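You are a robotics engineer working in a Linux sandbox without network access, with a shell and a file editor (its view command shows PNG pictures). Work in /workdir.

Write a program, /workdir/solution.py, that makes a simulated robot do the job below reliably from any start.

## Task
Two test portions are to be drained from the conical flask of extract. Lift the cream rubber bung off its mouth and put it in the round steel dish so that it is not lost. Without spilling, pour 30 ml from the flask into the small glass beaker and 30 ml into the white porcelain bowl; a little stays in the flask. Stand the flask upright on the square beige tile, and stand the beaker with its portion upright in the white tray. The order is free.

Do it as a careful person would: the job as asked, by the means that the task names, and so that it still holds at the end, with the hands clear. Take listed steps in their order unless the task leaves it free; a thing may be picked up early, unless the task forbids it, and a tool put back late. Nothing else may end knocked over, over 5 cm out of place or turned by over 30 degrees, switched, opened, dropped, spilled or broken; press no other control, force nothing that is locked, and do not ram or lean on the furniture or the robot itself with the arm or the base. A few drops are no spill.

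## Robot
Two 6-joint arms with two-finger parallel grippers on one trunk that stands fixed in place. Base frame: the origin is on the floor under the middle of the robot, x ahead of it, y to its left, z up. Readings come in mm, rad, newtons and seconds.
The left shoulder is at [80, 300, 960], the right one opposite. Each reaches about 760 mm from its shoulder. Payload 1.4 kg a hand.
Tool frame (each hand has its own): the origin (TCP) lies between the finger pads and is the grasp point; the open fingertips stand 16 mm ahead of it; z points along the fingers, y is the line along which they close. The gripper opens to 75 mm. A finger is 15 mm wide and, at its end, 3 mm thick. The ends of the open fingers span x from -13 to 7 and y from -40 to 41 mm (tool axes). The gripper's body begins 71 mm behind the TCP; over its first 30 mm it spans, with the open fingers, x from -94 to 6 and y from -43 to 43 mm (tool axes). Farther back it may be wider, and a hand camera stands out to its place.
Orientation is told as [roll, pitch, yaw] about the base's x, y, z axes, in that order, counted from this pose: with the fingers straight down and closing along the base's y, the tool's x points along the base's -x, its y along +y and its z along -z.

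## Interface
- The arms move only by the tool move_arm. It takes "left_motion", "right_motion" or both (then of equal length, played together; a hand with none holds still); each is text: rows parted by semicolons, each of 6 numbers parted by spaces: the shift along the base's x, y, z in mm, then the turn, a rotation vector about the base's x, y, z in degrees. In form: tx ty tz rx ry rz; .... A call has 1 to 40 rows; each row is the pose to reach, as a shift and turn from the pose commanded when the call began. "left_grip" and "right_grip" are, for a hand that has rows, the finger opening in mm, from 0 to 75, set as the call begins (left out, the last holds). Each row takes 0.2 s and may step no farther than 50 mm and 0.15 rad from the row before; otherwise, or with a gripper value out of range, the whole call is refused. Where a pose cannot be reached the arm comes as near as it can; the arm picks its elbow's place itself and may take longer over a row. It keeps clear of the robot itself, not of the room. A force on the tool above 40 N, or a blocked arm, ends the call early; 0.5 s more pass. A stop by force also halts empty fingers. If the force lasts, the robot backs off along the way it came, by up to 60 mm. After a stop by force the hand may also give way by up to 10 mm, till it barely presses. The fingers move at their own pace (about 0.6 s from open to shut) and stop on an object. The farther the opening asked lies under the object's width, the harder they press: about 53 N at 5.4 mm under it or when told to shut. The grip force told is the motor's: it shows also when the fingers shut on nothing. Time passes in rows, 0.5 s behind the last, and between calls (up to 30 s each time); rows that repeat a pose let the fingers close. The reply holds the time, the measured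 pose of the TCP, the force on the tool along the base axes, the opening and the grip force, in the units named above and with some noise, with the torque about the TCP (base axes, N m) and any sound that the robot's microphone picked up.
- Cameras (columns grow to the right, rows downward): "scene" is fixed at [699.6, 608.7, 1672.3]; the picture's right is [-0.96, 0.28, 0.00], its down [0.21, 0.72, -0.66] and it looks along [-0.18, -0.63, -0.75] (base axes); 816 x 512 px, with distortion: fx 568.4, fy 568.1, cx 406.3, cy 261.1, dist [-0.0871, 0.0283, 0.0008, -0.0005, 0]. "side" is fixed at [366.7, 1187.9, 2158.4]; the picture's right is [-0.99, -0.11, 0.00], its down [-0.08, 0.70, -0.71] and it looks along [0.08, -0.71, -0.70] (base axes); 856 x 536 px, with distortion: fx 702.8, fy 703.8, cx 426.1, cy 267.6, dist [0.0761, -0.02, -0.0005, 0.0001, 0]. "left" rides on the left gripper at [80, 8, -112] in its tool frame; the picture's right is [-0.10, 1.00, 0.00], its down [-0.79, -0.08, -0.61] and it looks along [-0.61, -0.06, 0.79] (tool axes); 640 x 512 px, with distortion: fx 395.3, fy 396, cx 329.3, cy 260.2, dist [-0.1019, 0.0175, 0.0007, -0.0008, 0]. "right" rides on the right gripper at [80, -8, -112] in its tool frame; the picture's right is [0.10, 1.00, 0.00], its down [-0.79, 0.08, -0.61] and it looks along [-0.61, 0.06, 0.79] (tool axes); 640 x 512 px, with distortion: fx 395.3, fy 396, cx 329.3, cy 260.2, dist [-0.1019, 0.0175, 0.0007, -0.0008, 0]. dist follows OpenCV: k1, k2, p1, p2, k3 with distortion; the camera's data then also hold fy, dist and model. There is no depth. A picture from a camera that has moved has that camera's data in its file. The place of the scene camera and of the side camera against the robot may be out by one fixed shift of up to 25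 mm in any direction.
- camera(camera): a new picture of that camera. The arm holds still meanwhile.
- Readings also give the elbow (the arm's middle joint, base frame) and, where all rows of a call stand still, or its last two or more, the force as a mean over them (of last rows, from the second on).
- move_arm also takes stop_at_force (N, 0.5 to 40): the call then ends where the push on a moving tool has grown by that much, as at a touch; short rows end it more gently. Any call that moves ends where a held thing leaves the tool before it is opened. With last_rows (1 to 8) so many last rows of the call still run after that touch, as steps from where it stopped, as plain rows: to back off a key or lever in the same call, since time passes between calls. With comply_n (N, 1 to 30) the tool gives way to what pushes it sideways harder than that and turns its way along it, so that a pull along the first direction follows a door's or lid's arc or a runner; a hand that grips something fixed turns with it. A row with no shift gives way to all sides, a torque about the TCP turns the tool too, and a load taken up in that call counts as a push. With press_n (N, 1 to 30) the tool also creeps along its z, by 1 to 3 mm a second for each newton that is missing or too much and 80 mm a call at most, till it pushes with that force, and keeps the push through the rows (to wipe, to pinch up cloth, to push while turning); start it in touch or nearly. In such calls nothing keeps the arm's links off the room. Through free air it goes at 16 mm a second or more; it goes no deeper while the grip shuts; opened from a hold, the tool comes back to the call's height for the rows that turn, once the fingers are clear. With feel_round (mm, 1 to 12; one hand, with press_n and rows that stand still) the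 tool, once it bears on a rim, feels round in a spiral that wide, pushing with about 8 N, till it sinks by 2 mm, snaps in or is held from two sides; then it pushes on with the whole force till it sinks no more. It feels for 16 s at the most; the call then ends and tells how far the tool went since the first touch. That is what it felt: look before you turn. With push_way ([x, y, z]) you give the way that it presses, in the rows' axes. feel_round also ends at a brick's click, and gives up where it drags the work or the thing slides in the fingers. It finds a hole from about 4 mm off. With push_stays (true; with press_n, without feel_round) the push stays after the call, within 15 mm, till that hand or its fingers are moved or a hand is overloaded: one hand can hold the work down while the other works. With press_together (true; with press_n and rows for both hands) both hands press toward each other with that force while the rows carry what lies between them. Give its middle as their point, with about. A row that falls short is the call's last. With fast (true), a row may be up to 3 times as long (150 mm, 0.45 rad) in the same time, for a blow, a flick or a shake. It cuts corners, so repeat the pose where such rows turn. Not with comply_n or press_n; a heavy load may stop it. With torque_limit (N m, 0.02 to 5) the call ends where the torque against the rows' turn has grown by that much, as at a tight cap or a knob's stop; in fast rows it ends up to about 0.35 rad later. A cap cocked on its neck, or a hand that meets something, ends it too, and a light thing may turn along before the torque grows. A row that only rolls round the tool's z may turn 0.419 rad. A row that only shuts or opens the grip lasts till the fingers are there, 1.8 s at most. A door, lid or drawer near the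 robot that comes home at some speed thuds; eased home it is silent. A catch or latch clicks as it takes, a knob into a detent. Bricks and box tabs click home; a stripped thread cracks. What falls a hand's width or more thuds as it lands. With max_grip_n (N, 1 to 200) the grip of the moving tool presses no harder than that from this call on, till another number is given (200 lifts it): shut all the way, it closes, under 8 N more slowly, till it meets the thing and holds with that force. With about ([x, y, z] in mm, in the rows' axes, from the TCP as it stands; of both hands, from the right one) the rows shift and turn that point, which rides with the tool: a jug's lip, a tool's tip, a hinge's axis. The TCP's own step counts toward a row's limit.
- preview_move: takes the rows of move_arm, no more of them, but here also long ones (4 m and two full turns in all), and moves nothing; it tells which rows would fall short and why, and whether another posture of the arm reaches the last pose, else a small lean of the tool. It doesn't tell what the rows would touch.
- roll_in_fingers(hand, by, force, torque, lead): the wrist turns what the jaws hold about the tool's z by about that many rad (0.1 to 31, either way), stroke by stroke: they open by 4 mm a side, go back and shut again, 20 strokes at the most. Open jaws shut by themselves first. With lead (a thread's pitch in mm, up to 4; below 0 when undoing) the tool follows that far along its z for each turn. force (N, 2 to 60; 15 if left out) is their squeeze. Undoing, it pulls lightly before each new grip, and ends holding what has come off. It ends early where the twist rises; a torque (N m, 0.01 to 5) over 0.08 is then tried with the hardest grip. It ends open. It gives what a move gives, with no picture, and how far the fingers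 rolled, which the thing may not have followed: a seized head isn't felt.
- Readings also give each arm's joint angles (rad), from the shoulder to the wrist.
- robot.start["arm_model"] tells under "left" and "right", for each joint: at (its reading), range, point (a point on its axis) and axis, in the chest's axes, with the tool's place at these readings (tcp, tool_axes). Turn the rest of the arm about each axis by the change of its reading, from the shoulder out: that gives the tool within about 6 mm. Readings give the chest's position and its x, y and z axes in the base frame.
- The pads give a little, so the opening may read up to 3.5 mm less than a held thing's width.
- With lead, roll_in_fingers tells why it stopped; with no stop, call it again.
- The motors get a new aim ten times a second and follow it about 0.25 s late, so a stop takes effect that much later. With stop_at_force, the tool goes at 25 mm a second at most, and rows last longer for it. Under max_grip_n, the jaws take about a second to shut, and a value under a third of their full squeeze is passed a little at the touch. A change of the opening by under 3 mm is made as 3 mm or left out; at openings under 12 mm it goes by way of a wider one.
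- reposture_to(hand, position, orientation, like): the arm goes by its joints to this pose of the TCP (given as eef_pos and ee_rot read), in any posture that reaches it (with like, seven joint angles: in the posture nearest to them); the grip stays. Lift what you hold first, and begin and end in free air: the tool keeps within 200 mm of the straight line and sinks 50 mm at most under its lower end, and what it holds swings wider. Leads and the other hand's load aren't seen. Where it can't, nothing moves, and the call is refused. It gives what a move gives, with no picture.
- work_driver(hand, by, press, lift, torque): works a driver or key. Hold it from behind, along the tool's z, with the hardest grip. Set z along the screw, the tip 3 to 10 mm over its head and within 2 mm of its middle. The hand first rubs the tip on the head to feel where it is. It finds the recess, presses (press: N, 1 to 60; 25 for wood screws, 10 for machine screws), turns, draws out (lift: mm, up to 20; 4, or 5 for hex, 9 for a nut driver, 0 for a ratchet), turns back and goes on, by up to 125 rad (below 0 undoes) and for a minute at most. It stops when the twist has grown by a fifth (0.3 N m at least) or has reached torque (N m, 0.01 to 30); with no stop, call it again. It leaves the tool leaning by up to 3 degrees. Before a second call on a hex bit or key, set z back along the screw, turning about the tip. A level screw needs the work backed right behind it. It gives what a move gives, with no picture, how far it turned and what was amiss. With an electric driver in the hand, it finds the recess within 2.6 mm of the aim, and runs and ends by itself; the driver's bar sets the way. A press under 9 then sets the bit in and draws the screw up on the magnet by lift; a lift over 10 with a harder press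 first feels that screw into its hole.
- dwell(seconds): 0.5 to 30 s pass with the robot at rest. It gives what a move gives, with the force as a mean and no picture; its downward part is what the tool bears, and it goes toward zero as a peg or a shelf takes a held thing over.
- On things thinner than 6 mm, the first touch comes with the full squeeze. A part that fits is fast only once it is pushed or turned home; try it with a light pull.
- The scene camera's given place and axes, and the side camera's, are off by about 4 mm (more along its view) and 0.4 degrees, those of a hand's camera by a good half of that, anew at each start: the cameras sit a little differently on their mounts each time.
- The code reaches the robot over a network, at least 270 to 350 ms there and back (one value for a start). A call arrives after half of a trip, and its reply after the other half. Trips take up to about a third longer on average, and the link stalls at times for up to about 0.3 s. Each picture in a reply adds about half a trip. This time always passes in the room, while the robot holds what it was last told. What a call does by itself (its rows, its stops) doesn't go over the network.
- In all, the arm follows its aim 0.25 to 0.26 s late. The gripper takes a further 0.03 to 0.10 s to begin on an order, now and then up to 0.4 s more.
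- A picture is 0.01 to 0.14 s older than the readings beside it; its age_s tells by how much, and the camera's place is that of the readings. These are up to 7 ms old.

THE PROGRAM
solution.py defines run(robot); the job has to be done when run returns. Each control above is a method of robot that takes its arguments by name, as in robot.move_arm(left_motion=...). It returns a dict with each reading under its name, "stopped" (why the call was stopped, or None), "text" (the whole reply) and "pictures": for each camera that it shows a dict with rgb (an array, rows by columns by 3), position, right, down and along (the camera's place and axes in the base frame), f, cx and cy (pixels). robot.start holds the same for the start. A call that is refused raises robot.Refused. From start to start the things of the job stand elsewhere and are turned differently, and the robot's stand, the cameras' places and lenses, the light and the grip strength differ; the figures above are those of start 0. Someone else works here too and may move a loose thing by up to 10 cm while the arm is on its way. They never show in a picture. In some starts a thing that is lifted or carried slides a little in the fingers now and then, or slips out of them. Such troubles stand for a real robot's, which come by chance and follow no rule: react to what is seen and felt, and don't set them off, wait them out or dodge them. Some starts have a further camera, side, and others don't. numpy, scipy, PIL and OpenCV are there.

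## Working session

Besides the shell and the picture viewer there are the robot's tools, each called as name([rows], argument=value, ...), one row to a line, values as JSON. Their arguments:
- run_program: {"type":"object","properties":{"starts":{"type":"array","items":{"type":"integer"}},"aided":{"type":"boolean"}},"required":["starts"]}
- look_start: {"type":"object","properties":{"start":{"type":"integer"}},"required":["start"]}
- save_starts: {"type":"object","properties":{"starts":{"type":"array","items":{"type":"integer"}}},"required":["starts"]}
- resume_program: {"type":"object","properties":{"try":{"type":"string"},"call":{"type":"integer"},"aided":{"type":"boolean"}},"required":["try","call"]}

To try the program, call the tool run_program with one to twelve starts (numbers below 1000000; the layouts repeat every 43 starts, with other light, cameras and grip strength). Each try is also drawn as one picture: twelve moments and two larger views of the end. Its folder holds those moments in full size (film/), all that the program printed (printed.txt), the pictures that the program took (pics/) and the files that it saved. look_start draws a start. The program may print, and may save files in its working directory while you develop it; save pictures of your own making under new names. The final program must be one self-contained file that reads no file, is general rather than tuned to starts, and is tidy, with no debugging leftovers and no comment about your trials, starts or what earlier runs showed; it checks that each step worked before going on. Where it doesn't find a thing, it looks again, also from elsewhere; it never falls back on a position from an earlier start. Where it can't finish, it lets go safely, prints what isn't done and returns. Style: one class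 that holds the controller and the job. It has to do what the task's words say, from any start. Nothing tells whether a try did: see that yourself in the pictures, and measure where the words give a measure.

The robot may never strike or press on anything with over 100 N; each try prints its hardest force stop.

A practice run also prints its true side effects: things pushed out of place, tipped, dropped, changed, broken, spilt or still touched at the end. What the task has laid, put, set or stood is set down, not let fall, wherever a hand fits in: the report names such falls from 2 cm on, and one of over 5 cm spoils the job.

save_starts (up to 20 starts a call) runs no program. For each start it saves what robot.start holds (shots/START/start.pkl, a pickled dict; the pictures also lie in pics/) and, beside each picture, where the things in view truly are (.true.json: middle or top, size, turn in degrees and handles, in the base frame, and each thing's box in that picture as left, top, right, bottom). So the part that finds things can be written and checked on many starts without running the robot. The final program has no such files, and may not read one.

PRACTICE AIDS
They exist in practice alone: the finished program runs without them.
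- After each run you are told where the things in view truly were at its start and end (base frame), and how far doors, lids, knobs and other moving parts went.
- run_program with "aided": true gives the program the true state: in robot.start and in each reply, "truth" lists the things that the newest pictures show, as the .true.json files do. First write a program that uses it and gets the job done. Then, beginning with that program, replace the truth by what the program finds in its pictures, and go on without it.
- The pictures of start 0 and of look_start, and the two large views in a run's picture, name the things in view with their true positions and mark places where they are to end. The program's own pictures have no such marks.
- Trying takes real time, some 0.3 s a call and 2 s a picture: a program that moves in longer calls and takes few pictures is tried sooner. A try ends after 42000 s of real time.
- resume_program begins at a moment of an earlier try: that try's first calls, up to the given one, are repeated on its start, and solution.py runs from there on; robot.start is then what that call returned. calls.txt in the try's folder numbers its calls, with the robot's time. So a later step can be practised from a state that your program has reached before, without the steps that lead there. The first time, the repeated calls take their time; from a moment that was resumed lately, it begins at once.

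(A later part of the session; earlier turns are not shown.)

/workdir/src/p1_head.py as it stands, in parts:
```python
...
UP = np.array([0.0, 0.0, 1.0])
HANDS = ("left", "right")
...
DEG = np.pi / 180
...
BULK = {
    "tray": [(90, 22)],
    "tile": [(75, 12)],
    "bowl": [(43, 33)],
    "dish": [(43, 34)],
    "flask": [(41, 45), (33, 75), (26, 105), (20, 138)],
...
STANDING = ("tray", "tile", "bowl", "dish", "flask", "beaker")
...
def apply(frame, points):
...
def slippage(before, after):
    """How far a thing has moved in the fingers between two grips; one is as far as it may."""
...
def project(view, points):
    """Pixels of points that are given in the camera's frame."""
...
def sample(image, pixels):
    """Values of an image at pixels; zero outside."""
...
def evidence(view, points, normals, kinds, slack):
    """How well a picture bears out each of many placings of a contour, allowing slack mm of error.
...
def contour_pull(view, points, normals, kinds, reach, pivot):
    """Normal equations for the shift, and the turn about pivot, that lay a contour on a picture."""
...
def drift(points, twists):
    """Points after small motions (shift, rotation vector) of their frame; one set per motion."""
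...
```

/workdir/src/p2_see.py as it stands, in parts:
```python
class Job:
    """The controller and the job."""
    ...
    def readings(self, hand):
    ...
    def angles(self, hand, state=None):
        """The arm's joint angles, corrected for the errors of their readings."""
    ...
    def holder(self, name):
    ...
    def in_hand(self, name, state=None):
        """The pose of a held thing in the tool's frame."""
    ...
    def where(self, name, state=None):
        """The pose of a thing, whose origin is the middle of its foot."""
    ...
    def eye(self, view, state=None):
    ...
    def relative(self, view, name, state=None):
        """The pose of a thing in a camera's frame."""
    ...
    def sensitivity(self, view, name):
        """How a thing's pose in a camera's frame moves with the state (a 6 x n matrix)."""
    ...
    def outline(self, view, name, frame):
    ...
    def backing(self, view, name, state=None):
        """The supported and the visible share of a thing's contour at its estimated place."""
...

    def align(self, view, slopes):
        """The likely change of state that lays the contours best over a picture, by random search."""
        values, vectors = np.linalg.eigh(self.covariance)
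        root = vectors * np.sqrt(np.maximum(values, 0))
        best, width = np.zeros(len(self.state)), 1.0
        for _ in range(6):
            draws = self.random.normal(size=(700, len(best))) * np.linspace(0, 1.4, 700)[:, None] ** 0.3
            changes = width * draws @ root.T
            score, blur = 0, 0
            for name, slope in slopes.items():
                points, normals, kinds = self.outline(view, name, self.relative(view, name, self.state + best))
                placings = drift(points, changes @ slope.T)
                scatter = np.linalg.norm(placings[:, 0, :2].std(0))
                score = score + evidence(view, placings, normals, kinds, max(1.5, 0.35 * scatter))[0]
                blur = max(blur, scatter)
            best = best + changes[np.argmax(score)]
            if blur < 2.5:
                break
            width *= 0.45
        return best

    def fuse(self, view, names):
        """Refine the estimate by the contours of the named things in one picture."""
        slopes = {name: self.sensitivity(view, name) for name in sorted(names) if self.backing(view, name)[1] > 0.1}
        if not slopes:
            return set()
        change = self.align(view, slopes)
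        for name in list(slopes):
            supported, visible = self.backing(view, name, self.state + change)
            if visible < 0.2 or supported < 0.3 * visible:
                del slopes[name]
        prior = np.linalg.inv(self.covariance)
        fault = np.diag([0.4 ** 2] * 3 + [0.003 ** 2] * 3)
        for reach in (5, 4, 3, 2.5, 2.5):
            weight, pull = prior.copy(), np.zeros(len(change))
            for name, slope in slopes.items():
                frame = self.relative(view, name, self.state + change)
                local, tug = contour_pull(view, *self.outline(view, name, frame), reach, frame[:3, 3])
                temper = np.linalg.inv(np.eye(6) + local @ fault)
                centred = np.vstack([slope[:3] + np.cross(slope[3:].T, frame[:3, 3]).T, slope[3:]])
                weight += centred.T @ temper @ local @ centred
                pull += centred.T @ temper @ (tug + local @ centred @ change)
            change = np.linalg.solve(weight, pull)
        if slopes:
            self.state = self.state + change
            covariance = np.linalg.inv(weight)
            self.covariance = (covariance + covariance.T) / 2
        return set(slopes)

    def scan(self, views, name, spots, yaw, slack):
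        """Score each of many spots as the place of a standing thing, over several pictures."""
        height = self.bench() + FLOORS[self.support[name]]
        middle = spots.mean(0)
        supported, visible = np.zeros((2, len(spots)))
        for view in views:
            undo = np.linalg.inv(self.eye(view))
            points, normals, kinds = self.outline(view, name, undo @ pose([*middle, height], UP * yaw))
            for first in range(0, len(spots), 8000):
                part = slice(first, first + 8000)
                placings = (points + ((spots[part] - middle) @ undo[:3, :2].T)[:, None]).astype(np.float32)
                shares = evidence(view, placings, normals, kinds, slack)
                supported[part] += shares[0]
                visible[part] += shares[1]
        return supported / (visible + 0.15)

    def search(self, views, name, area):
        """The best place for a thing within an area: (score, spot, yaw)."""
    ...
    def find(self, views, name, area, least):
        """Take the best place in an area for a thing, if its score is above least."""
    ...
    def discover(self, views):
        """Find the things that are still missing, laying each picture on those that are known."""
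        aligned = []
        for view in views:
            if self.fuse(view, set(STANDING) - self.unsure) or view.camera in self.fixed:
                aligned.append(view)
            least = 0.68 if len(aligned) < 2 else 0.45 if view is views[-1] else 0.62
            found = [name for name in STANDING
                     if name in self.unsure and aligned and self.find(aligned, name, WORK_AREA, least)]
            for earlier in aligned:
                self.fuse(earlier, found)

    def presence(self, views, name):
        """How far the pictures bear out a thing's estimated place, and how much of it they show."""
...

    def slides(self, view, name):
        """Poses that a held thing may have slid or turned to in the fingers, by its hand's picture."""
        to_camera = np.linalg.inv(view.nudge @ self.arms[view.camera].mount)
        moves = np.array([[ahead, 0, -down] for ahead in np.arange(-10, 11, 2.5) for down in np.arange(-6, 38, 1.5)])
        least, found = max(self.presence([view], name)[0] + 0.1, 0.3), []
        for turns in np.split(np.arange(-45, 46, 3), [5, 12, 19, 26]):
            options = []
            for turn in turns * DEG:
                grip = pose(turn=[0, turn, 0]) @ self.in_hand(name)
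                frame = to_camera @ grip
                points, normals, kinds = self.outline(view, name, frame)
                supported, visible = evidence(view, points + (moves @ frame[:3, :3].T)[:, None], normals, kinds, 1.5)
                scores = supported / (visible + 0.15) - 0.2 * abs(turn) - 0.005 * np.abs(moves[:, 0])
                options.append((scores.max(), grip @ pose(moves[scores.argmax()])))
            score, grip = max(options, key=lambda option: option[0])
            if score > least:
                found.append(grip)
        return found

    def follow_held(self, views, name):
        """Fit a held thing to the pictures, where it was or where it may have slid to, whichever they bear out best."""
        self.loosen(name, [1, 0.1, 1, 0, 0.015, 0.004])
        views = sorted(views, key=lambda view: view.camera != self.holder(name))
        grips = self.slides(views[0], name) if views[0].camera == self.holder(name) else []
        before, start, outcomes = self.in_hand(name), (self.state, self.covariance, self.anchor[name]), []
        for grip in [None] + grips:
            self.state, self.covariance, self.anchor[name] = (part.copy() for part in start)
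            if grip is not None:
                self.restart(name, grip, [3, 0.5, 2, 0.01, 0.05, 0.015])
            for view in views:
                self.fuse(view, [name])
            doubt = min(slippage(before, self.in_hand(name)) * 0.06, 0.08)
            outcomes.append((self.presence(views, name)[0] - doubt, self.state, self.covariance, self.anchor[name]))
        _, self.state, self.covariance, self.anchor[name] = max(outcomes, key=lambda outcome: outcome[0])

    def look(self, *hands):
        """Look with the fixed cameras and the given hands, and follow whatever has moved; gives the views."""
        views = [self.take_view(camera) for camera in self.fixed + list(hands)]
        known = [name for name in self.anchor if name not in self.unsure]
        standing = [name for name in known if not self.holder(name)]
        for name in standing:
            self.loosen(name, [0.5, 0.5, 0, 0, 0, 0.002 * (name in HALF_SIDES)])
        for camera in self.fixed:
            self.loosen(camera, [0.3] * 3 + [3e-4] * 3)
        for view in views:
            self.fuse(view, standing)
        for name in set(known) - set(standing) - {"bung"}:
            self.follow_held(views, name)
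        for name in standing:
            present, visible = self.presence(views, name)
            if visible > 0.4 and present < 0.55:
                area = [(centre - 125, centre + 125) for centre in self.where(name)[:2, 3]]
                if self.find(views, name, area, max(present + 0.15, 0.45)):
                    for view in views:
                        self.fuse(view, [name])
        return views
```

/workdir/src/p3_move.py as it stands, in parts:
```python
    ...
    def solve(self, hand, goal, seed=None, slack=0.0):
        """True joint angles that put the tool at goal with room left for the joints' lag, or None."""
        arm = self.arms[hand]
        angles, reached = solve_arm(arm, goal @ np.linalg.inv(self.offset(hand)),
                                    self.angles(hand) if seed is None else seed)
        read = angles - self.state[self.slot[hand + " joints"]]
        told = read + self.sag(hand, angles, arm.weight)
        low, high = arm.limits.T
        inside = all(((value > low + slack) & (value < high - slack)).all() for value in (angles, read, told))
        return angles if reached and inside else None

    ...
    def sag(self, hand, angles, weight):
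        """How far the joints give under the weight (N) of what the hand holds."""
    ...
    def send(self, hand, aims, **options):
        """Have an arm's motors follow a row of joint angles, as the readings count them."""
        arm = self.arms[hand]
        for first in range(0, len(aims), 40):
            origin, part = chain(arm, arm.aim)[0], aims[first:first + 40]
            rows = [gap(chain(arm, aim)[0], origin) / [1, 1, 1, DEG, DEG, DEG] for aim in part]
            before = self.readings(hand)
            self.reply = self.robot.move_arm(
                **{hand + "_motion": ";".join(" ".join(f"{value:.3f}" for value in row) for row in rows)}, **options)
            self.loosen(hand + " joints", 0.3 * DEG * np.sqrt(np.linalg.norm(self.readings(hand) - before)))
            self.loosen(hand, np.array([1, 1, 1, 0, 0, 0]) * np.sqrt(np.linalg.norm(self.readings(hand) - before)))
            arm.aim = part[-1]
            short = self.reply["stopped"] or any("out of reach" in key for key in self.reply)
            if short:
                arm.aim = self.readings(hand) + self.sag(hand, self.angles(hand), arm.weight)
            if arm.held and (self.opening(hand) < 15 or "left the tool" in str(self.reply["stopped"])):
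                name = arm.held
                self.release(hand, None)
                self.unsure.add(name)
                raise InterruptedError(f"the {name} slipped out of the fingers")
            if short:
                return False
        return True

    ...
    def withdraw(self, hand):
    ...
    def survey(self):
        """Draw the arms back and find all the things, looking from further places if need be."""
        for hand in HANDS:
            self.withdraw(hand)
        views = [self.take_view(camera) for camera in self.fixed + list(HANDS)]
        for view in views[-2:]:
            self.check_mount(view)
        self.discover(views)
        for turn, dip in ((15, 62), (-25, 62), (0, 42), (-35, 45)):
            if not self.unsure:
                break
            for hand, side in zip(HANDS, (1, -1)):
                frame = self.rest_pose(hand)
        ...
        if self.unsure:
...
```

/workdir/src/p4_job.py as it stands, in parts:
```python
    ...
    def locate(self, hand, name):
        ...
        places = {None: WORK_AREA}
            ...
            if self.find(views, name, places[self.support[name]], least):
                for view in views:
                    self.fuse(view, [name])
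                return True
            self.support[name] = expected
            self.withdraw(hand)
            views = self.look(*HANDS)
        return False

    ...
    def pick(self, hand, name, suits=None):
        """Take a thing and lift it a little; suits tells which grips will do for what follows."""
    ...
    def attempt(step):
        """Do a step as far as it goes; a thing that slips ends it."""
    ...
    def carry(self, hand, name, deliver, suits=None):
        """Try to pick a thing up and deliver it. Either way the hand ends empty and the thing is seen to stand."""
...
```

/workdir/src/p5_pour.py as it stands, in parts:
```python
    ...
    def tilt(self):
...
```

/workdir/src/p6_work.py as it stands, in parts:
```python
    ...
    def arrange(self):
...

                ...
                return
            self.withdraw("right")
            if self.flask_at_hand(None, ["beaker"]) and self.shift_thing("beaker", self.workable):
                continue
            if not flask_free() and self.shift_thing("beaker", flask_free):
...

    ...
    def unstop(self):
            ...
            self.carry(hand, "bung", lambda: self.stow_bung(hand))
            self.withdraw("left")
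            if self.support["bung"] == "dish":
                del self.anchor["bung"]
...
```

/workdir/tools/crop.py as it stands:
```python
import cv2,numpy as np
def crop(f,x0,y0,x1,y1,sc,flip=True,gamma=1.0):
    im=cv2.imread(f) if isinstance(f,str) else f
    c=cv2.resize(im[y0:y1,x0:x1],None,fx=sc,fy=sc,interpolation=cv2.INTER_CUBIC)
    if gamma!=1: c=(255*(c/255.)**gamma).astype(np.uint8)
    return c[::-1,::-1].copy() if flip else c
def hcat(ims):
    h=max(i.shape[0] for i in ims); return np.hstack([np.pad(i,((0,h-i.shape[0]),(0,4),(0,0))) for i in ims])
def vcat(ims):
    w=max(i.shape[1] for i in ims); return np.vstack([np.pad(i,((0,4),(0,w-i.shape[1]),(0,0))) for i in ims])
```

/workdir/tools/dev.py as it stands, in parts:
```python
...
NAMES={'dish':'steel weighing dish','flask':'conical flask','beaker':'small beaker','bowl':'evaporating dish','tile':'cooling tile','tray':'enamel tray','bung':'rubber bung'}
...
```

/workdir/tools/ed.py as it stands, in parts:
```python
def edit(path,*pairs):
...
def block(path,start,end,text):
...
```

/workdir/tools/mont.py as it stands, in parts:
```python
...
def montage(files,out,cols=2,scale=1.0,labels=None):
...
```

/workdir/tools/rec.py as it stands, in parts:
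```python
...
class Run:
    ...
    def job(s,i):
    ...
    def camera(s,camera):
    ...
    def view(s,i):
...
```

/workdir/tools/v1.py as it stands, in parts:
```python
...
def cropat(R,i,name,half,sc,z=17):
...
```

View /workdir/view/a.png

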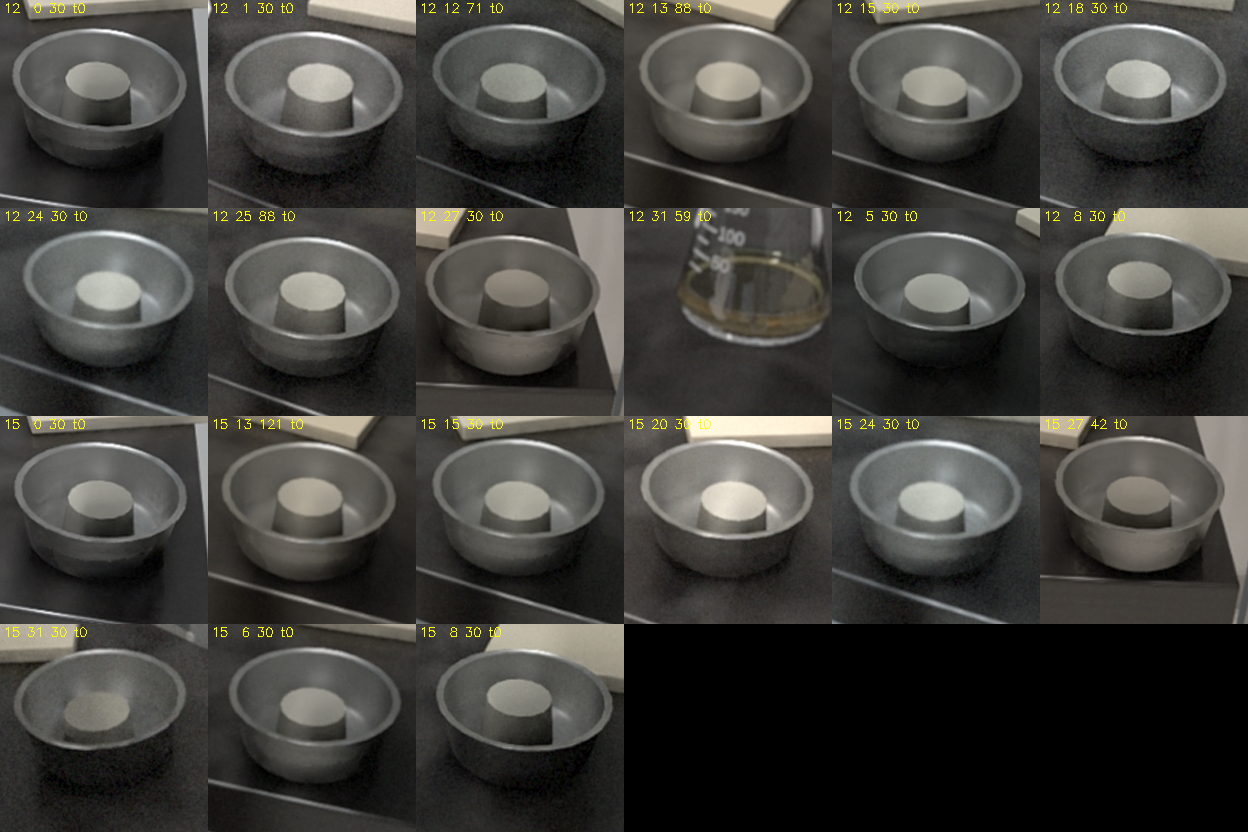

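```bash
cd /workdir/tools; export OMP_NUM_THREADS=1 OPENBLAS_NUM_THREADS=1; cat ed.py; cp -r ../src src_015; cat > e1.py <<'E'
from ed import *
edit('/workdir/src/p2_see.py',
"""        if slopes:
            self.state = self.state + change
            covariance = np.linalg.inv(weight)
            self.covariance = (covariance + covariance.T) / 2
        return set(slopes)
""","""        self.chi = change @ prior @ change
        if not slopes or change @ prior @ change > limit:
            return set()
        self.state = self.state + change
        covariance = np.linalg.inv(weight)
        self.covariance = (covariance + covariance.T) / 2
        return set(slopes)
""",
'''    def fuse(self, view, names):
        """Refine the estimate by the contours of the named things in one picture."""
''','''    def fuse(self, view, names, limit=np.inf):
        """Refine the estimate by the contours of the named things in one picture.

        A fit that strays from the estimate by more than limit (in squared spreads) is left out.
        """
''')
E
python e1.py; cat > t3.py <<'E'
from rec import *
of=Job.fuse
def fuse(s,v,names,*a,**k):
    s.chi=0; W=s.where('flask')[:3,3]-s.where('bowl')[:3,3]; r=of(s,v,names,*a,**k)
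    if list(names)==['flask']: s.out.append('%s:%.0f/%.0f'%(v.camera[:2],s.chi,np.linalg.norm(s.where('flask')[:3,3]-s.where('bowl')[:3,3]-W)) if s.chi else v.camera[:2]+':-')
    return r
Job.fuse=fuse
for r in sys.argv[1:]:
    R=Run(r); print('==',r)
    for i,x in enumerate(R.snaps):
        if x['camera']==x['job']['fixed'][0] and x['job']['arms']['right'].held=='flask' and not x['tag']:
            hands=[]; k=i+len(x['job']['fixed'])
            while k<len(R.snaps) and R.snaps[k]['camera'] in HANDS and not R.snaps[k]['tag'] and R.snaps[k]['camera'] not in hands: hands.append(R.snaps[k]['camera']); k+=1
            j=R.job(i); j.out=[]; V=j.look(*hands); T=R.snaps[k-1]['truth']
            e=apply(j.where('flask'),UP*69)-T[NAMES['flask']]['centre']-(apply(j.where('bowl'),UP*16.5)-T[NAMES['bowl']]['centre'])
            print(i,'t%.0f'%(j.tilt()/DEG),e.round().astype(int).tolist(),'pr%.2f'%j.presence(V,'flask')[0],' '.join(j.out[:len(V)]),'+%d'%(len(j.out)//len(V)-1))
E
(python t3.py 015_start31 015_start0 > /tmp/a.txt &  python t3.py 015_start6 015_start15 > /tmp/b.txt; wait); cat /tmp/a.txt /tmp/b.txt
```

```text
def edit(path,*pairs):
    path='/workdir/'+path; s=open(path).read()
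    for a,b in zip(pairs[::2],pairs[1::2]):
        assert s.count(a)==1,(s.count(a),a)
        s=s.replace(a,b)
    open(path,'w').write(s)
def block(path,start,end,text):
    path='/workdir/'+path; s=open(path).read(); a=s.index(start); b=s.index(end,a) if end else len(s); open(path,'w').write(s[:a]+text+s[b:])
== 015_start31
72 t1 [0, 2, 1] pr0.71 ri:- sc:- si:- +0
75 t0 [1, 0, -2] pr0.38 ri:- sc:- si:- le:- +0
79 t0 [1, 1, -1] pr0.30 ri:- sc:- si:- le:- +1
83 t64 [1, 2, 0] pr0.80 ri:- sc:- si:- le:- +2
87 t76 [0, 1, -1] pr0.76 ri:- sc:- si:- le:- +2
107 t1 [4, -3, -24] pr0.15 ri:- sc:- si:- le:- +1
114 t1 [8, -1, -25] pr0.24 ri:- sc:- si:- le:- +0
118 t2 [2, -1, -9] pr0.18 ri:- sc:- si:- le:- +0
122 t68 [0, 2, 0] pr0.70 ri:- sc:- si:- le:- +1
126 t82 [0, 1, -1] pr0.71 ri:- sc:- si:- le:- +1
139 t1 [-1, -2, 0] pr0.51 ri:- sc:- si:- le:- +0
146 t2 [2, 5, 1] pr0.61 ri:- sc:- si:- le:- +1
150 t0 [3, 5, 1] pr0.53 ri:- sc:- si:- +0
== 015_start0
43 t2 [-3, 1, 0] pr0.59 ri:- sc:- si:- +0
46 t1 [-1, -1, 1] pr0.53 ri:- sc:- si:- le:- +0
50 t0 [-1, -2, 0] pr0.46 ri:- sc:- si:- le:- +0
54 t61 [-1, 0, 0] pr0.61 ri:- sc:- si:- le:- +0
58 t77 [-2, 0, 0] pr0.57 ri:- sc:- si:- le:- +0
78 t0 [-1, 0, 2] pr0.42 ri:- sc:- si:- le:- +0
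85 t0 [-1, 3, 0] pr0.58 ri:- sc:- si:- le:- +0
89 t2 [1, 3, 1] pr0.41 ri:- sc:- si:- +0
== 015_start6
55 t1 [1, -3, 0] pr0.75 ri:- sc:- si:- +1
58 t0 [1, -3, -1] pr0.49 ri:- sc:- si:- le:- +0
62 t0 [1, -3, 0] pr0.47 ri:- sc:- si:- le:- +0
66 t61 [0, 0, 1] pr0.60 ri:- sc:- si:- le:- +0
70 t77 [0, 0, 1] pr0.60 ri:- sc:- si:- le:- +1
87 t1 [1, 5, 2] pr0.39 ri:- sc:- si:- le:- +0
94 t1 [2, -2, 1] pr0.58 ri:- sc:- si:- le:- +2
98 t1 [2, -1, 0] pr0.50 ri:- sc:- si:- le:- +0
102 t66 [0, 1, 1] pr0.43 ri:- sc:- si:- le:- +4
106 t82 [1, 1, 2] pr0.48 ri:- sc:- si:- le:- +0
125 t1 [0, -1, 1] pr0.56 ri:- sc:- si:- le:- +1
132 t0 [-1, 3, 2] pr0.57 ri:- sc:- si:- le:- +0
136 t1 [1, 3, 3] pr0.52 ri:- sc:- si:- +0
== 015_start15
43 t3 [-1, 2, 2] pr0.57 ri:- sc:- si:- +1
46 t1 [-3, 1, 1] pr0.46 ri:- sc:- si:- le:- +0
50 t1 [-1, 1, 2] pr0.39 ri:- sc:- si:- le:- +0
54 t61 [-1, 2, 0] pr0.53 ri:- sc:- si:- le:- +0
58 t77 [1, 1, 0] pr0.56 ri:- sc:- si:- le:- +0
76 t1 [0, 1, 3] pr0.39 ri:- sc:- si:- le:- +0
83 t1 [-3, 1, 2] pr0.50 ri:- sc:- si:- le:- +1
87 t1 [-3, 0, 2] pr0.57 ri:- sc:- si:- le:- +1
91 t67 [-2, -1, 1] pr0.65 ri:- sc:- si:- le:- +0
95 t83 [0, 1, 0] pr0.54 ri:- sc:- si:- le:- +2
106 t1 [-1, -5, -2] pr0.60 ri:- sc:- si:- le:- +1
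113 t7 [-2, -1, -1] pr0.48 ri:- sc:- si:- le:- +1
117 t1 [-3, 1, 1] pr0.58 ri:- sc:- si:- +0Traceback (most recent call last):
  File "/workdir/tools/e1.py", line 2, in <module>
    edit('/workdir/src/p2_see.py',
    ~~~~^^^^^^^^^^^^^^^^^^^^^^^^^^
    """        if slopes:
    ^^^^^^^^^^^^^^^^^^^^^
    ...<18 lines>...
            """
            ^^^
    ''')
    ^^^^
  File "/workdir/tools/ed.py", line 2, in edit
    path='/workdir/'+path; s=open(path).read()
                             ~~~~^^^^^^
FileNotFoundError: [Errno 2] No such file or directory: '/workdir//workdir/src/p2_see.py'
```

```bash
cd /workdir/tools; export OMP_NUM_THREADS=1 OPENBLAS_NUM_THREADS=1; sed -i "s#'/workdir/src#'src#" e1.py; python e1.py; (python t3.py 015_start31 > /tmp/a.txt &  python t3.py 015_start6  > /tmp/b.txt; wait); cat /tmp/a.txt /tmp/b.txt; cat > t4.py <<'E'
from v1 import *
R=Run(sys.argv[1]); ims=[]; tags=[]; name=sys.argv[2]
for i in map(int,sys.argv[3].split(',')):
    j,v=R.view(i); F=j.relative(v,name); z=BULK[name][-1][1]/2; c=project(v,apply(F,UP*z)); s=v.focal[0]/apply(F,UP*z)[2]; half=100; sc=1.6; h=half*s
    im=cropat(R,i,name,half,sc,z)
    if v.camera in HANDS: im=im[::-1,::-1].copy()
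    P,N,K=j.outline(v,name,F); px=project(v,P); vis=sample(v.clear,px)
    for p,o in zip(px,vis): q=(p-c+h)*sc/s; cv2.circle(im,(int(q[0]),int(q[1])),1,(0,255,0) if o>.5 else (0,0,255),-1)
    ims.append(im[::-1,::-1].copy() if v.camera in HANDS else im); tags.append('%d %s'%(i,v.camera))
montage(ims,'/workdir/view/a.png',4,1.0,tags)
E
python t4.py 015_start31 flask 79,80,81,82,107,108,109,110
```

```text
== 015_start31
72 t1 [0, 2, 1] pr0.71 ri:3/4 sc:3/4 si:3/2 +0
75 t0 [1, 0, -2] pr0.38 ri:- sc:- si:6/9 le:10/6 +0
79 t0 [1, 1, -1] pr0.30 ri:- sc:- si:1/1 le:1/1 +1
83 t64 [1, 2, 0] pr0.80 ri:1/2 sc:9/4 si:2/1 le:- +2
87 t76 [0, 1, -1] pr0.76 ri:6/4 sc:1/1 si:1/1 le:1/1 +2
107 t1 [4, -3, -24] pr0.15 ri:- sc:- si:9/21 le:- +1
114 t1 [8, -1, -25] pr0.24 ri:1/1 sc:- si:5/7 le:4/6 +0
118 t2 [2, -1, -9] pr0.18 ri:- sc:- si:0/1 le:- +0
122 t68 [0, 2, 0] pr0.70 ri:3/2 sc:1/1 si:1/1 le:- +1
126 t82 [0, 1, -1] pr0.71 ri:1/1 sc:1/1 si:1/1 le:0/0 +1
139 t1 [-1, -2, 0] pr0.51 ri:0/1 sc:- si:1/4 le:2/2 +0
146 t2 [2, 5, 1] pr0.61 ri:4/2 sc:4/8 si:7/6 le:1/1 +1
150 t0 [3, 5, 1] pr0.53 ri:2/2 sc:5/4 si:0/1 +0
== 015_start6
55 t1 [1, -3, 0] pr0.75 ri:3/4 sc:2/3 si:1/1 +1
58 t0 [1, -3, -1] pr0.49 ri:0/0 sc:2/4 si:0/1 le:1/1 +0
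62 t0 [1, -3, 0] pr0.47 ri:1/1 sc:0/1 si:1/1 le:0/0 +0
66 t61 [0, 0, 1] pr0.60 ri:1/2 sc:- si:0/1 le:0/0 +0
70 t77 [0, 0, 1] pr0.60 ri:7/5 sc:1/1 si:1/1 le:- +1
87 t1 [1, 5, 2] pr0.39 ri:2/2 sc:1/5 si:1/5 le:3/2 +0
94 t1 [2, -2, 1] pr0.58 ri:1/1 sc:6/7 si:5/7 le:1/1 +2
98 t1 [2, -1, 0] pr0.50 ri:0/0 sc:- si:1/1 le:1/0 +0
102 t66 [0, 1, 1] pr0.43 ri:1/1 sc:- si:1/1 le:- +4
106 t82 [1, 1, 2] pr0.48 ri:1/2 sc:- si:0/0 le:- +0
125 t1 [0, -1, 1] pr0.56 ri:2/1 sc:- si:0/3 le:1/1 +1
132 t0 [-1, 3, 2] pr0.57 ri:3/3 sc:1/4 si:1/3 le:6/6 +0
136 t1 [1, 3, 3] pr0.52 ri:5/4 sc:1/2 si:1/1 +0
```

View /workdir/view/a.png

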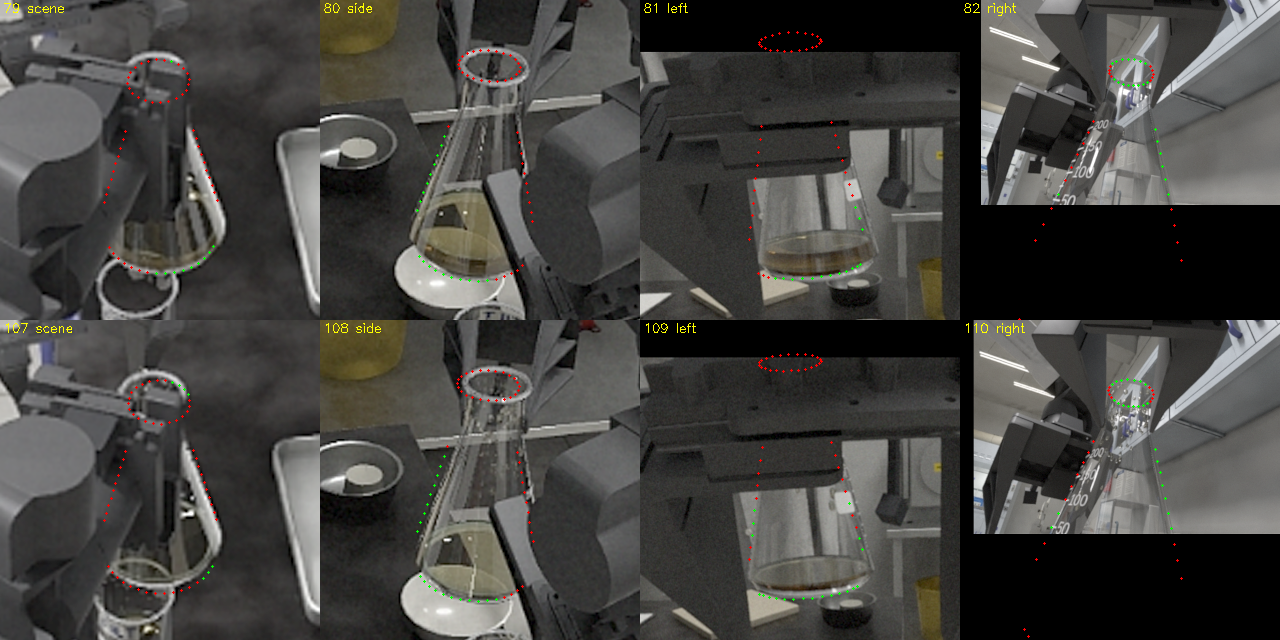

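```bash
cd /workdir/tools; export OMP_NUM_THREADS=1 OPENBLAS_NUM_THREADS=1; cp src_015/p2_see.py ../src/p2_see.py; cat > e1.py <<'E'
from ed import *
edit('src/p2_see.py',
"""        views = sorted(views, key=lambda view: view.camera != self.holder(name))
""","""        views = sorted(views, key=lambda view: (view.camera != self.holder(name), view.camera in self.fixed))
""",
"""            for view in views:
                self.fuse(view, [name])
            doubt = min(slippage(before, self.in_hand(name)) * 0.06, 0.08)
            outcomes.append((self.presence(views, name)[0] - doubt, self.state, self.covariance, self.anchor[name]))
""","""            merit = self.refine(views, name) - min(slippage(before, self.in_hand(name)) * 0.06, 0.08)
            outcomes.append((merit, self.state, self.covariance, self.anchor[name]))
""",
"""    def slides(self, view, name):
""",'''    def refine(self, views, name):
        """Fit a thing to each picture, unless the others speak against that fit; gives its presence."""
        present = self.presence(views, name)[0]
        for view in views:
            kept = self.state, self.covariance
            after = self.presence(views, name)[0] if self.fuse(view, [name]) else present
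            if after > present - 0.03:
                present = after
            else:
                self.state, self.covariance = kept
        return present

    def slides(self, view, name):
''',
"""                if self.find(views, name, area, max(present + 0.15, 0.45)):
""","""                if self.find(views, name, area, max(present + 0.25, 0.45)):
""")
edit('src/p3_move.py',
"""            arm.aim = part[-1]
            short = self.reply["stopped"] or any("out of reach" in key for key in self.reply)
            if short:
                arm.aim = self.readings(hand) + self.sag(hand, self.angles(hand), arm.weight)
""","""            short = self.reply["stopped"] or any("out of reach" in key for key in self.reply)
            arm.aim = self.readings(hand) if short else part[-1]
            if short and "now the measured" not in self.reply["text"]:
                arm.aim = arm.aim + self.sag(hand, self.angles(hand), arm.weight)
""")
edit('src/p4_job.py',
"""        arm = self.arms[hand]
        self.attempt(lambda: self.pick(hand, name, suits) and deliver())
""","""        arm = self.arms[hand]
        self.withdraw(HANDS[hand == "left"])
        self.attempt(lambda: self.pick(hand, name, suits) and deliver())
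""")
edit('src/p6_work.py',
"""            self.withdraw("left")
            if self.support["bung"]""","""            if self.support["bung"]""",
"""        self.withdraw("right")
        for _ in range(4):
            self.carry("left\"""","""        for _ in range(4):
            self.carry("left\"""",
"""            self.withdraw("right")
            if self.flask_at_hand""","""            for hand in HANDS:
                self.withdraw(hand)
            if self.flask_at_hand""")
E
python e1.py; sed -i 's/if s.chi else/if r else/' t3.py; (python t3.py 015_start31 015_start8 > /tmp/a.txt &  python t3.py 015_start6 015_start15  > /tmp/b.txt; wait); cat /tmp/a.txt /tmp/b.txt | sed 's/:0\//:/g'; grep -h -o "stopped in[^']*" ../runs/*/printed.txt ../runs/*/log.txt | sed 's/row [0-9]*//' | sort | uniq -c | cut -c1-250; grep -n "text" mock*.py | head
```

```text
== 015_start31
72 t1 [0, 2, 1] pr0.73 ri:4 sc:2 si:2 +0
75 t1 [0, -1, -1] pr0.39 ri:- le:8 sc:- si:1 +0
79 t0 [0, 0, -1] pr0.30 ri:- le:2 sc:- si:1 +1
83 t63 [1, 1, -1] pr0.78 ri:2 le:- sc:4 si:1 +2
87 t76 [0, 2, -1] pr0.76 ri:4 le:1 sc:1 si:0 +2
107 t2 [0, 1, 0] pr0.33 ri:- le:3 sc:- si:4 +1
114 t1 [0, 4, -22] pr0.21 ri:1 le:3 sc:- si:6 +0
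118 t2 [1, -4, -4] pr0.43 ri:- le:6 sc:- si:1 +0
122 t67 [1, 2, -1] pr0.67 ri:2 le:- sc:2 si:1 +1
126 t82 [0, 0, -1] pr0.72 ri:1 le:4 sc:0 si:0 +1
139 t1 [0, -1, 0] pr0.43 ri:1 le:3 sc:- si:3 +0
146 t2 [3, 5, 1] pr0.59 ri:2 le:12 sc:2 si:1 +1
150 t0 [3, 5, 1] pr0.53 ri:2 sc:4 si:1 +0
== 015_start8
58 t1 [-2, -2, 0] pr0.67 ri:1 sc:2 si:0 +0
61 t5 [-1, 0, 1] pr0.57 ri:1 le:3 sc:0 si:0 +0
65 t5 [-1, 1, 2] pr0.59 ri:0 le:1 sc:- si:- +1
69 t61 [-1, -1, -1] pr0.70 ri:5 le:- sc:3 si:0 +4
73 t79 [-2, 0, 0] pr0.52 ri:6 le:0 sc:0 si:0 +0
84 t9 [0, 1, 2] pr0.61 ri:1 le:8 sc:- si:- +3
91 t3 [-2, -2, 0] pr0.56 ri:1 le:5 sc:1 si:0 +2
95 t2 [-3, -4, -2] pr0.51 ri:4 le:1 sc:0 si:0 +2
99 t71 [-3, 1, 0] pr0.44 ri:2 le:0 sc:1 si:0 +4
103 t82 [-1, 0, 0] pr0.39 ri:1 le:1 sc:0 si:0 +0
122 t1 [-4, 4, 6] pr0.70 ri:2 le:2 sc:0 si:0 +1
129 t5 [-2, -1, -1] pr0.49 ri:2 le:5 sc:6 si:1 +2
133 t2 [-2, 0, -1] pr0.36 ri:1 sc:1 si:0 +0
== 015_start6
55 t1 [1, -3, 0] pr0.75 ri:4 sc:3 si:1 +1
58 t1 [1, -3, -1] pr0.43 ri:0 le:3 sc:6 si:1 +0
62 t1 [1, -4, -1] pr0.49 ri:1 le:1 sc:1 si:1 +0
66 t61 [0, 0, 1] pr0.60 ri:2 le:1 sc:- si:0 +0
70 t77 [-1, 0, 1] pr0.67 ri:5 le:1 sc:0 si:0 +1
87 t1 [4, -8, -3] pr0.45 ri:2 le:9 sc:0 si:2 +0
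94 t1 [2, -2, 0] pr0.58 ri:1 le:8 sc:1 si:2 +2
98 t1 [2, -1, 0] pr0.51 ri:0 le:1 sc:- si:1 +0
102 t66 [0, 1, 1] pr0.43 ri:1 le:- sc:- si:1 +4
106 t82 [1, 1, 2] pr0.48 ri:2 le:- sc:- si:0 +0
125 t1 [0, -1, 1] pr0.57 ri:1 le:3 sc:- si:1 +1
132 t0 [0, 1, 1] pr0.54 ri:3 le:5 sc:3 si:1 +0
136 t0 [1, 4, 3] pr0.48 ri:4 sc:1 si:0 +0
== 015_start15
43 t1 [-2, 2, 1] pr0.66 ri:5 sc:1 si:2 +1
46 t1 [-2, 1, 2] pr0.46 ri:1 le:2 sc:1 si:2 +0
50 t1 [-1, 1, 2] pr0.39 ri:- le:2 sc:1 si:0 +0
54 t61 [-1, 2, 0] pr0.53 ri:1 le:- sc:0 si:0 +0
58 t77 [1, 1, 0] pr0.56 ri:1 le:- sc:1 si:- +0
76 t2 [7, -13, -6] pr0.30 ri:2 le:17 sc:2 si:0 +0
83 t1 [-3, 1, 2] pr0.48 ri:2 le:2 sc:- si:1 +1
87 t0 [-2, 0, 2] pr0.57 ri:0 le:1 sc:- si:0 +1
91 t67 [-2, 0, 1] pr0.66 ri:1 le:- sc:1 si:1 +0
95 t83 [0, 1, 0] pr0.54 ri:2 le:- sc:1 si:0 +2
106 t0 [-1, -1, 2] pr0.65 ri:1 le:7 sc:- si:0 +1
113 t8 [-4, 1, 1] pr0.63 ri:4 le:7 sc:4 si:1 +1
117 t1 [-3, 1, 1] pr0.58 ri:1 sc:4 si:1 +0
      1 stopped in  (right hand): the held thing left the tool; the commanded pose is now the measured one []
```

```bash
cd /workdir/tools; export OMP_NUM_THREADS=1 OPENBLAS_NUM_THREADS=1; cp src_015/p2_see.py ../src/p2_see.py; cat > e1.py <<'E'
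from ed import *
block('src/p2_see.py','    def align(self, view, slopes):','    def scan(self','''    def align(self, sights):
        """The likely change of state that lays contours best over their pictures, by random search."""
        values, vectors = np.linalg.eigh(self.covariance)
        root = vectors * np.sqrt(np.maximum(values, 0))
        best, width = np.zeros(len(self.state)), 1.0
        for _ in range(6):
            draws = self.random.normal(size=(700, len(best))) * np.linspace(0, 1.4, 700)[:, None] ** 0.3
            changes = width * draws @ root.T
            score, blur = 0, 0
            for view, name, slope in sights:
                points, normals, kinds = self.outline(view, name, self.relative(view, name, self.state + best))
                placings = drift(points, changes @ slope.T)
                scatter = np.linalg.norm(placings[:, 0, :2].std(0))
                score = score + evidence(view, placings, normals, kinds, max(1.5, 0.35 * scatter))[0]
                blur = max(blur, scatter)
            best = best + changes[np.argmax(score)]
            if blur < 2.5:
                break
            width *= 0.45
        return best

    def fuse(self, views, names):
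        """Refine the estimate by the contours of some things in some pictures; whether any bore them out."""
        sights = [(view, name, self.sensitivity(view, name)) for view in views for name in sorted(names)
                  if self.backing(view, name)[1] > 0.1]
        if not sights:
            return False
        change = self.align(sights)
        shares = [self.backing(view, name, self.state + change) for view, name, _ in sights]
        sights = [sight for sight, (supported, visible) in zip(sights, shares)
                  if visible >= 0.2 and supported >= 0.3 * visible]
        if not sights:
            return False
        prior = np.linalg.inv(self.covariance)
        fault = np.diag([0.4 ** 2] * 3 + [0.003 ** 2] * 3)
        for reach in (5, 4, 3, 2.5, 2.5):
            weight, pull = prior.copy(), np.zeros(len(change))
            for view, name, slope in sights:
                frame = self.relative(view, name, self.state + change)
                local, tug = contour_pull(view, *self.outline(view, name, frame), reach, frame[:3, 3])
                temper = np.linalg.inv(np.eye(6) + local @ fault)
                centred = np.vstack([slope[:3] + np.cross(slope[3:].T, frame[:3, 3]).T, slope[3:]])
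                weight += centred.T @ temper @ local @ centred
                pull += centred.T @ temper @ (tug + local @ centred @ change)
            change = np.linalg.solve(weight, pull)
        covariance = np.linalg.inv(weight)
        self.state, self.covariance = self.state + change, (covariance + covariance.T) / 2
        return True

''')
edit('src/p2_see.py',
"self.fuse(view, set(STANDING)","self.fuse([view], set(STANDING)",
"self.fuse(earlier, found)","self.fuse([earlier], found)",
"""        views = sorted(views, key=lambda view: view.camera != self.holder(name))
        grips = self.slides(views[0], name) if views[0].camera == self.holder(name) else []
""","""        own = [view for view in views if view.camera == self.holder(name)]
        grips = [grip for view in own for grip in self.slides(view, name)]
""",
"""            for view in views:
                self.fuse(view, [name])
            doubt""","""            self.fuse(own, [name])
            self.fuse([view for view in views if view.camera != self.holder(name)], [name])
            doubt""",
"self.fuse(view, standing)","self.fuse([view], standing)",
"max(present + 0.15, 0.45)):","max(present + 0.25, 0.45)):",
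"                        self.fuse(view, [name])","                        self.fuse([view], [name])")
edit('src/p4_job.py',"self.fuse(view, [name])","self.fuse([view], [name])")
E
python e1.py; sed -i 's/v.camera\[:2\]/str(len(v))/g' t3.py; (python t3.py 015_start31 015_start8 015_start20 > /tmp/a.txt &  python t3.py 015_start6 015_start15 015_start0  > /tmp/b.txt; wait); cat /tmp/a.txt /tmp/b.txt | awk '{printf "%s %s%s%s %s; ", $2,$3,$4,$5,$6} /==/ {print ""}'
```

```text
015_start31  ; 
t1 [0,2,1] pr0.74; t0 [0,0,-1] pr0.39; t0 [1,1,-1] pr0.31; t63 [1,1,-1] pr0.78; t76 [0,2,-1] pr0.76; t46 [-13,-34,-1] pr0.37; t1 [7,0,-22] pr0.20; t2 [1,-4,-5] pr0.40; t68 [0,2,-1] pr0.72; t83 [0,0,0] pr0.73; t1 [-1,-4,-2] pr0.47; t2 [3,5,1] pr0.60; t0 [3,5,1] pr0.53; 015_start8  ; 
t1 [-2,-2,0] pr0.68; t5 [-2,0,1] pr0.55; t5 [-1,1,2] pr0.59; t61 [0,0,-1] pr0.72; t78 [-1,0,0] pr0.51; t9 [0,1,2] pr0.61; t3 [-3,-6,-3] pr0.47; t3 [-4,-1,3] pr0.57; t70 [-3,0,-1] pr0.48; t83 [-1,0,0] pr0.42; t1 [-3,4,6] pr0.73; t6 [-2,0,0] pr0.51; t2 [-2,0,-1] pr0.36; 015_start20  ; 
t2 [-1,1,1] pr0.67; t1 [-1,2,2] pr0.55; t1 [-1,0,0] pr0.62; t61 [0,0,-2] pr0.44; t78 [0,0,-1] pr0.43; t0 [0,1,1] pr0.57; t1 [0,2,0] pr0.62; t0 [-1,2,-2] pr0.50; 015_start6  ; 
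t1 [0,-4,-1] pr0.75; t0 [1,-3,0] pr0.47; t0 [1,-3,-1] pr0.48; t61 [0,0,1] pr0.60; t77 [0,0,1] pr0.59; t0 [0,-4,0] pr0.48; t1 [2,-2,0] pr0.57; t1 [2,-1,0] pr0.52; t66 [0,1,1] pr0.43; t82 [1,1,2] pr0.48; t1 [0,-1,1] pr0.57; t0 [1,1,0] pr0.53; t1 [1,3,3] pr0.52; 015_start15  ; 
t3 [-1,2,2] pr0.58; t1 [0,0,2] pr0.48; t0 [-1,1,2] pr0.39; t61 [-1,2,0] pr0.53; t77 [1,1,0] pr0.56; t2 [5,-8,-4] pr0.34; t1 [-2,0,2] pr0.50; t0 [-2,0,2] pr0.57; t67 [-2,-1,1] pr0.65; t83 [0,1,0] pr0.54; t2 [-1,-5,-2] pr0.64; t6 [-2,2,1] pr0.63; t1 [-3,1,1] pr0.59; 015_start0  ; 
t2 [-3,1,0] pr0.59; t1 [-1,-1,1] pr0.53; t1 [-1,0,2] pr0.44; t61 [-1,0,0] pr0.61; t77 [-2,0,0] pr0.57; t0 [-1,0,2] pr0.42; t0 [-1,3,0] pr0.58; t2 [1,3,1] pr0.41; 
```

```bash
cd /workdir/tools; export OMP_NUM_THREADS=1 OPENBLAS_NUM_THREADS=1; grep -h "slip [1-9]" ../runs/01[124]_*/log.txt | sed -E 's/.*(p[0-9]+) .*look ([lr]*) .*flk(\[[^ ]*) tilt ([^ ]*) .*flk ([-0-9.]*).*slip (.*)/\1 \2 \3 \4 pr\5 s\6;/' | cut -c1-100 | head -20; cat mockrun.py | head -80; cat dog.py; cat m1.py
```

```text
from mock import *
import mock
for n in map(int,sys.argv[1:]):
    g={}; exec(compile(open('/workdir/solution.py').read(),'solution.py','exec'),g); mock.ASTIR=g['ASTIR']; g['WRAP']=lambda c:blind(c,n); os.makedirs('/tmp/mock',exist_ok=True); os.chdir('/tmp/mock')
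    r=Mock(n); t=time.time(); g['main'](r); print('MOCK',n,'sim %d pics %d calls %d real %d'%(r.t,r.n,r.calls,time.time()-t))
def run(robot):
    import signal,threading,os,sys
    def boom(*a): raise RuntimeError('watchdog')
    try: signal.signal(signal.SIGALRM,boom); signal.alarm(LIMIT)
    except Exception as e: print('no alarm',e)
    t=threading.Timer(LIMIT+60,lambda:os._exit(1)); t.daemon=True; t.start()
    try: main(robot)
    finally: t.cancel()
from mock import *
for n in map(int,sys.argv[1:]):
    r=Mock(n); t0=time.time(); out=['%2d'%n]
    class J(blind(Job,n)):
        def carry(s,h,name,*a):
            p=s.spot(name); t=time.time(); Job.carry(s,h,name,*a); out.append('%s%s>%s'%(h[0].upper(),name[:2],s.support[name] or (s.spot(name)[:2].round().astype(int).tolist())))
        def arrange(s):
            t=time.time(); Job.arrange(s); out.append('arr%ds'%(time.time()-t))
        def take_position(s,v,k):
            p=Job.take_position(s,v,k)
            if p is None: out.append(v+' NONE'); return p
            e=(s.tool('left')@s.arms['left'].mount)[:3,3]-s.spot(v)-UP*17
            out.append('%s(%d,%d,%d|d%d e%d f%.2f)'%(v[:2],round(p.side/DEG),round((p.heading-p.side-s.heading('right',s.spot(v)))/DEG),p.fall,np.linalg.norm(e),np.degrees(np.arcsin(e[2]/np.linalg.norm(e))),next(s.lookouts(p,s.in_hand('flask')),[9])[0])); return p
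    j=J(r)
    import io,contextlib; f=io.StringIO()
    with contextlib.redirect_stdout(f): j.work()
    print(*out,f.getvalue().replace('\n',' '),'sim %d real %d'%(r.t,time.time()-t0),flush=True)
```

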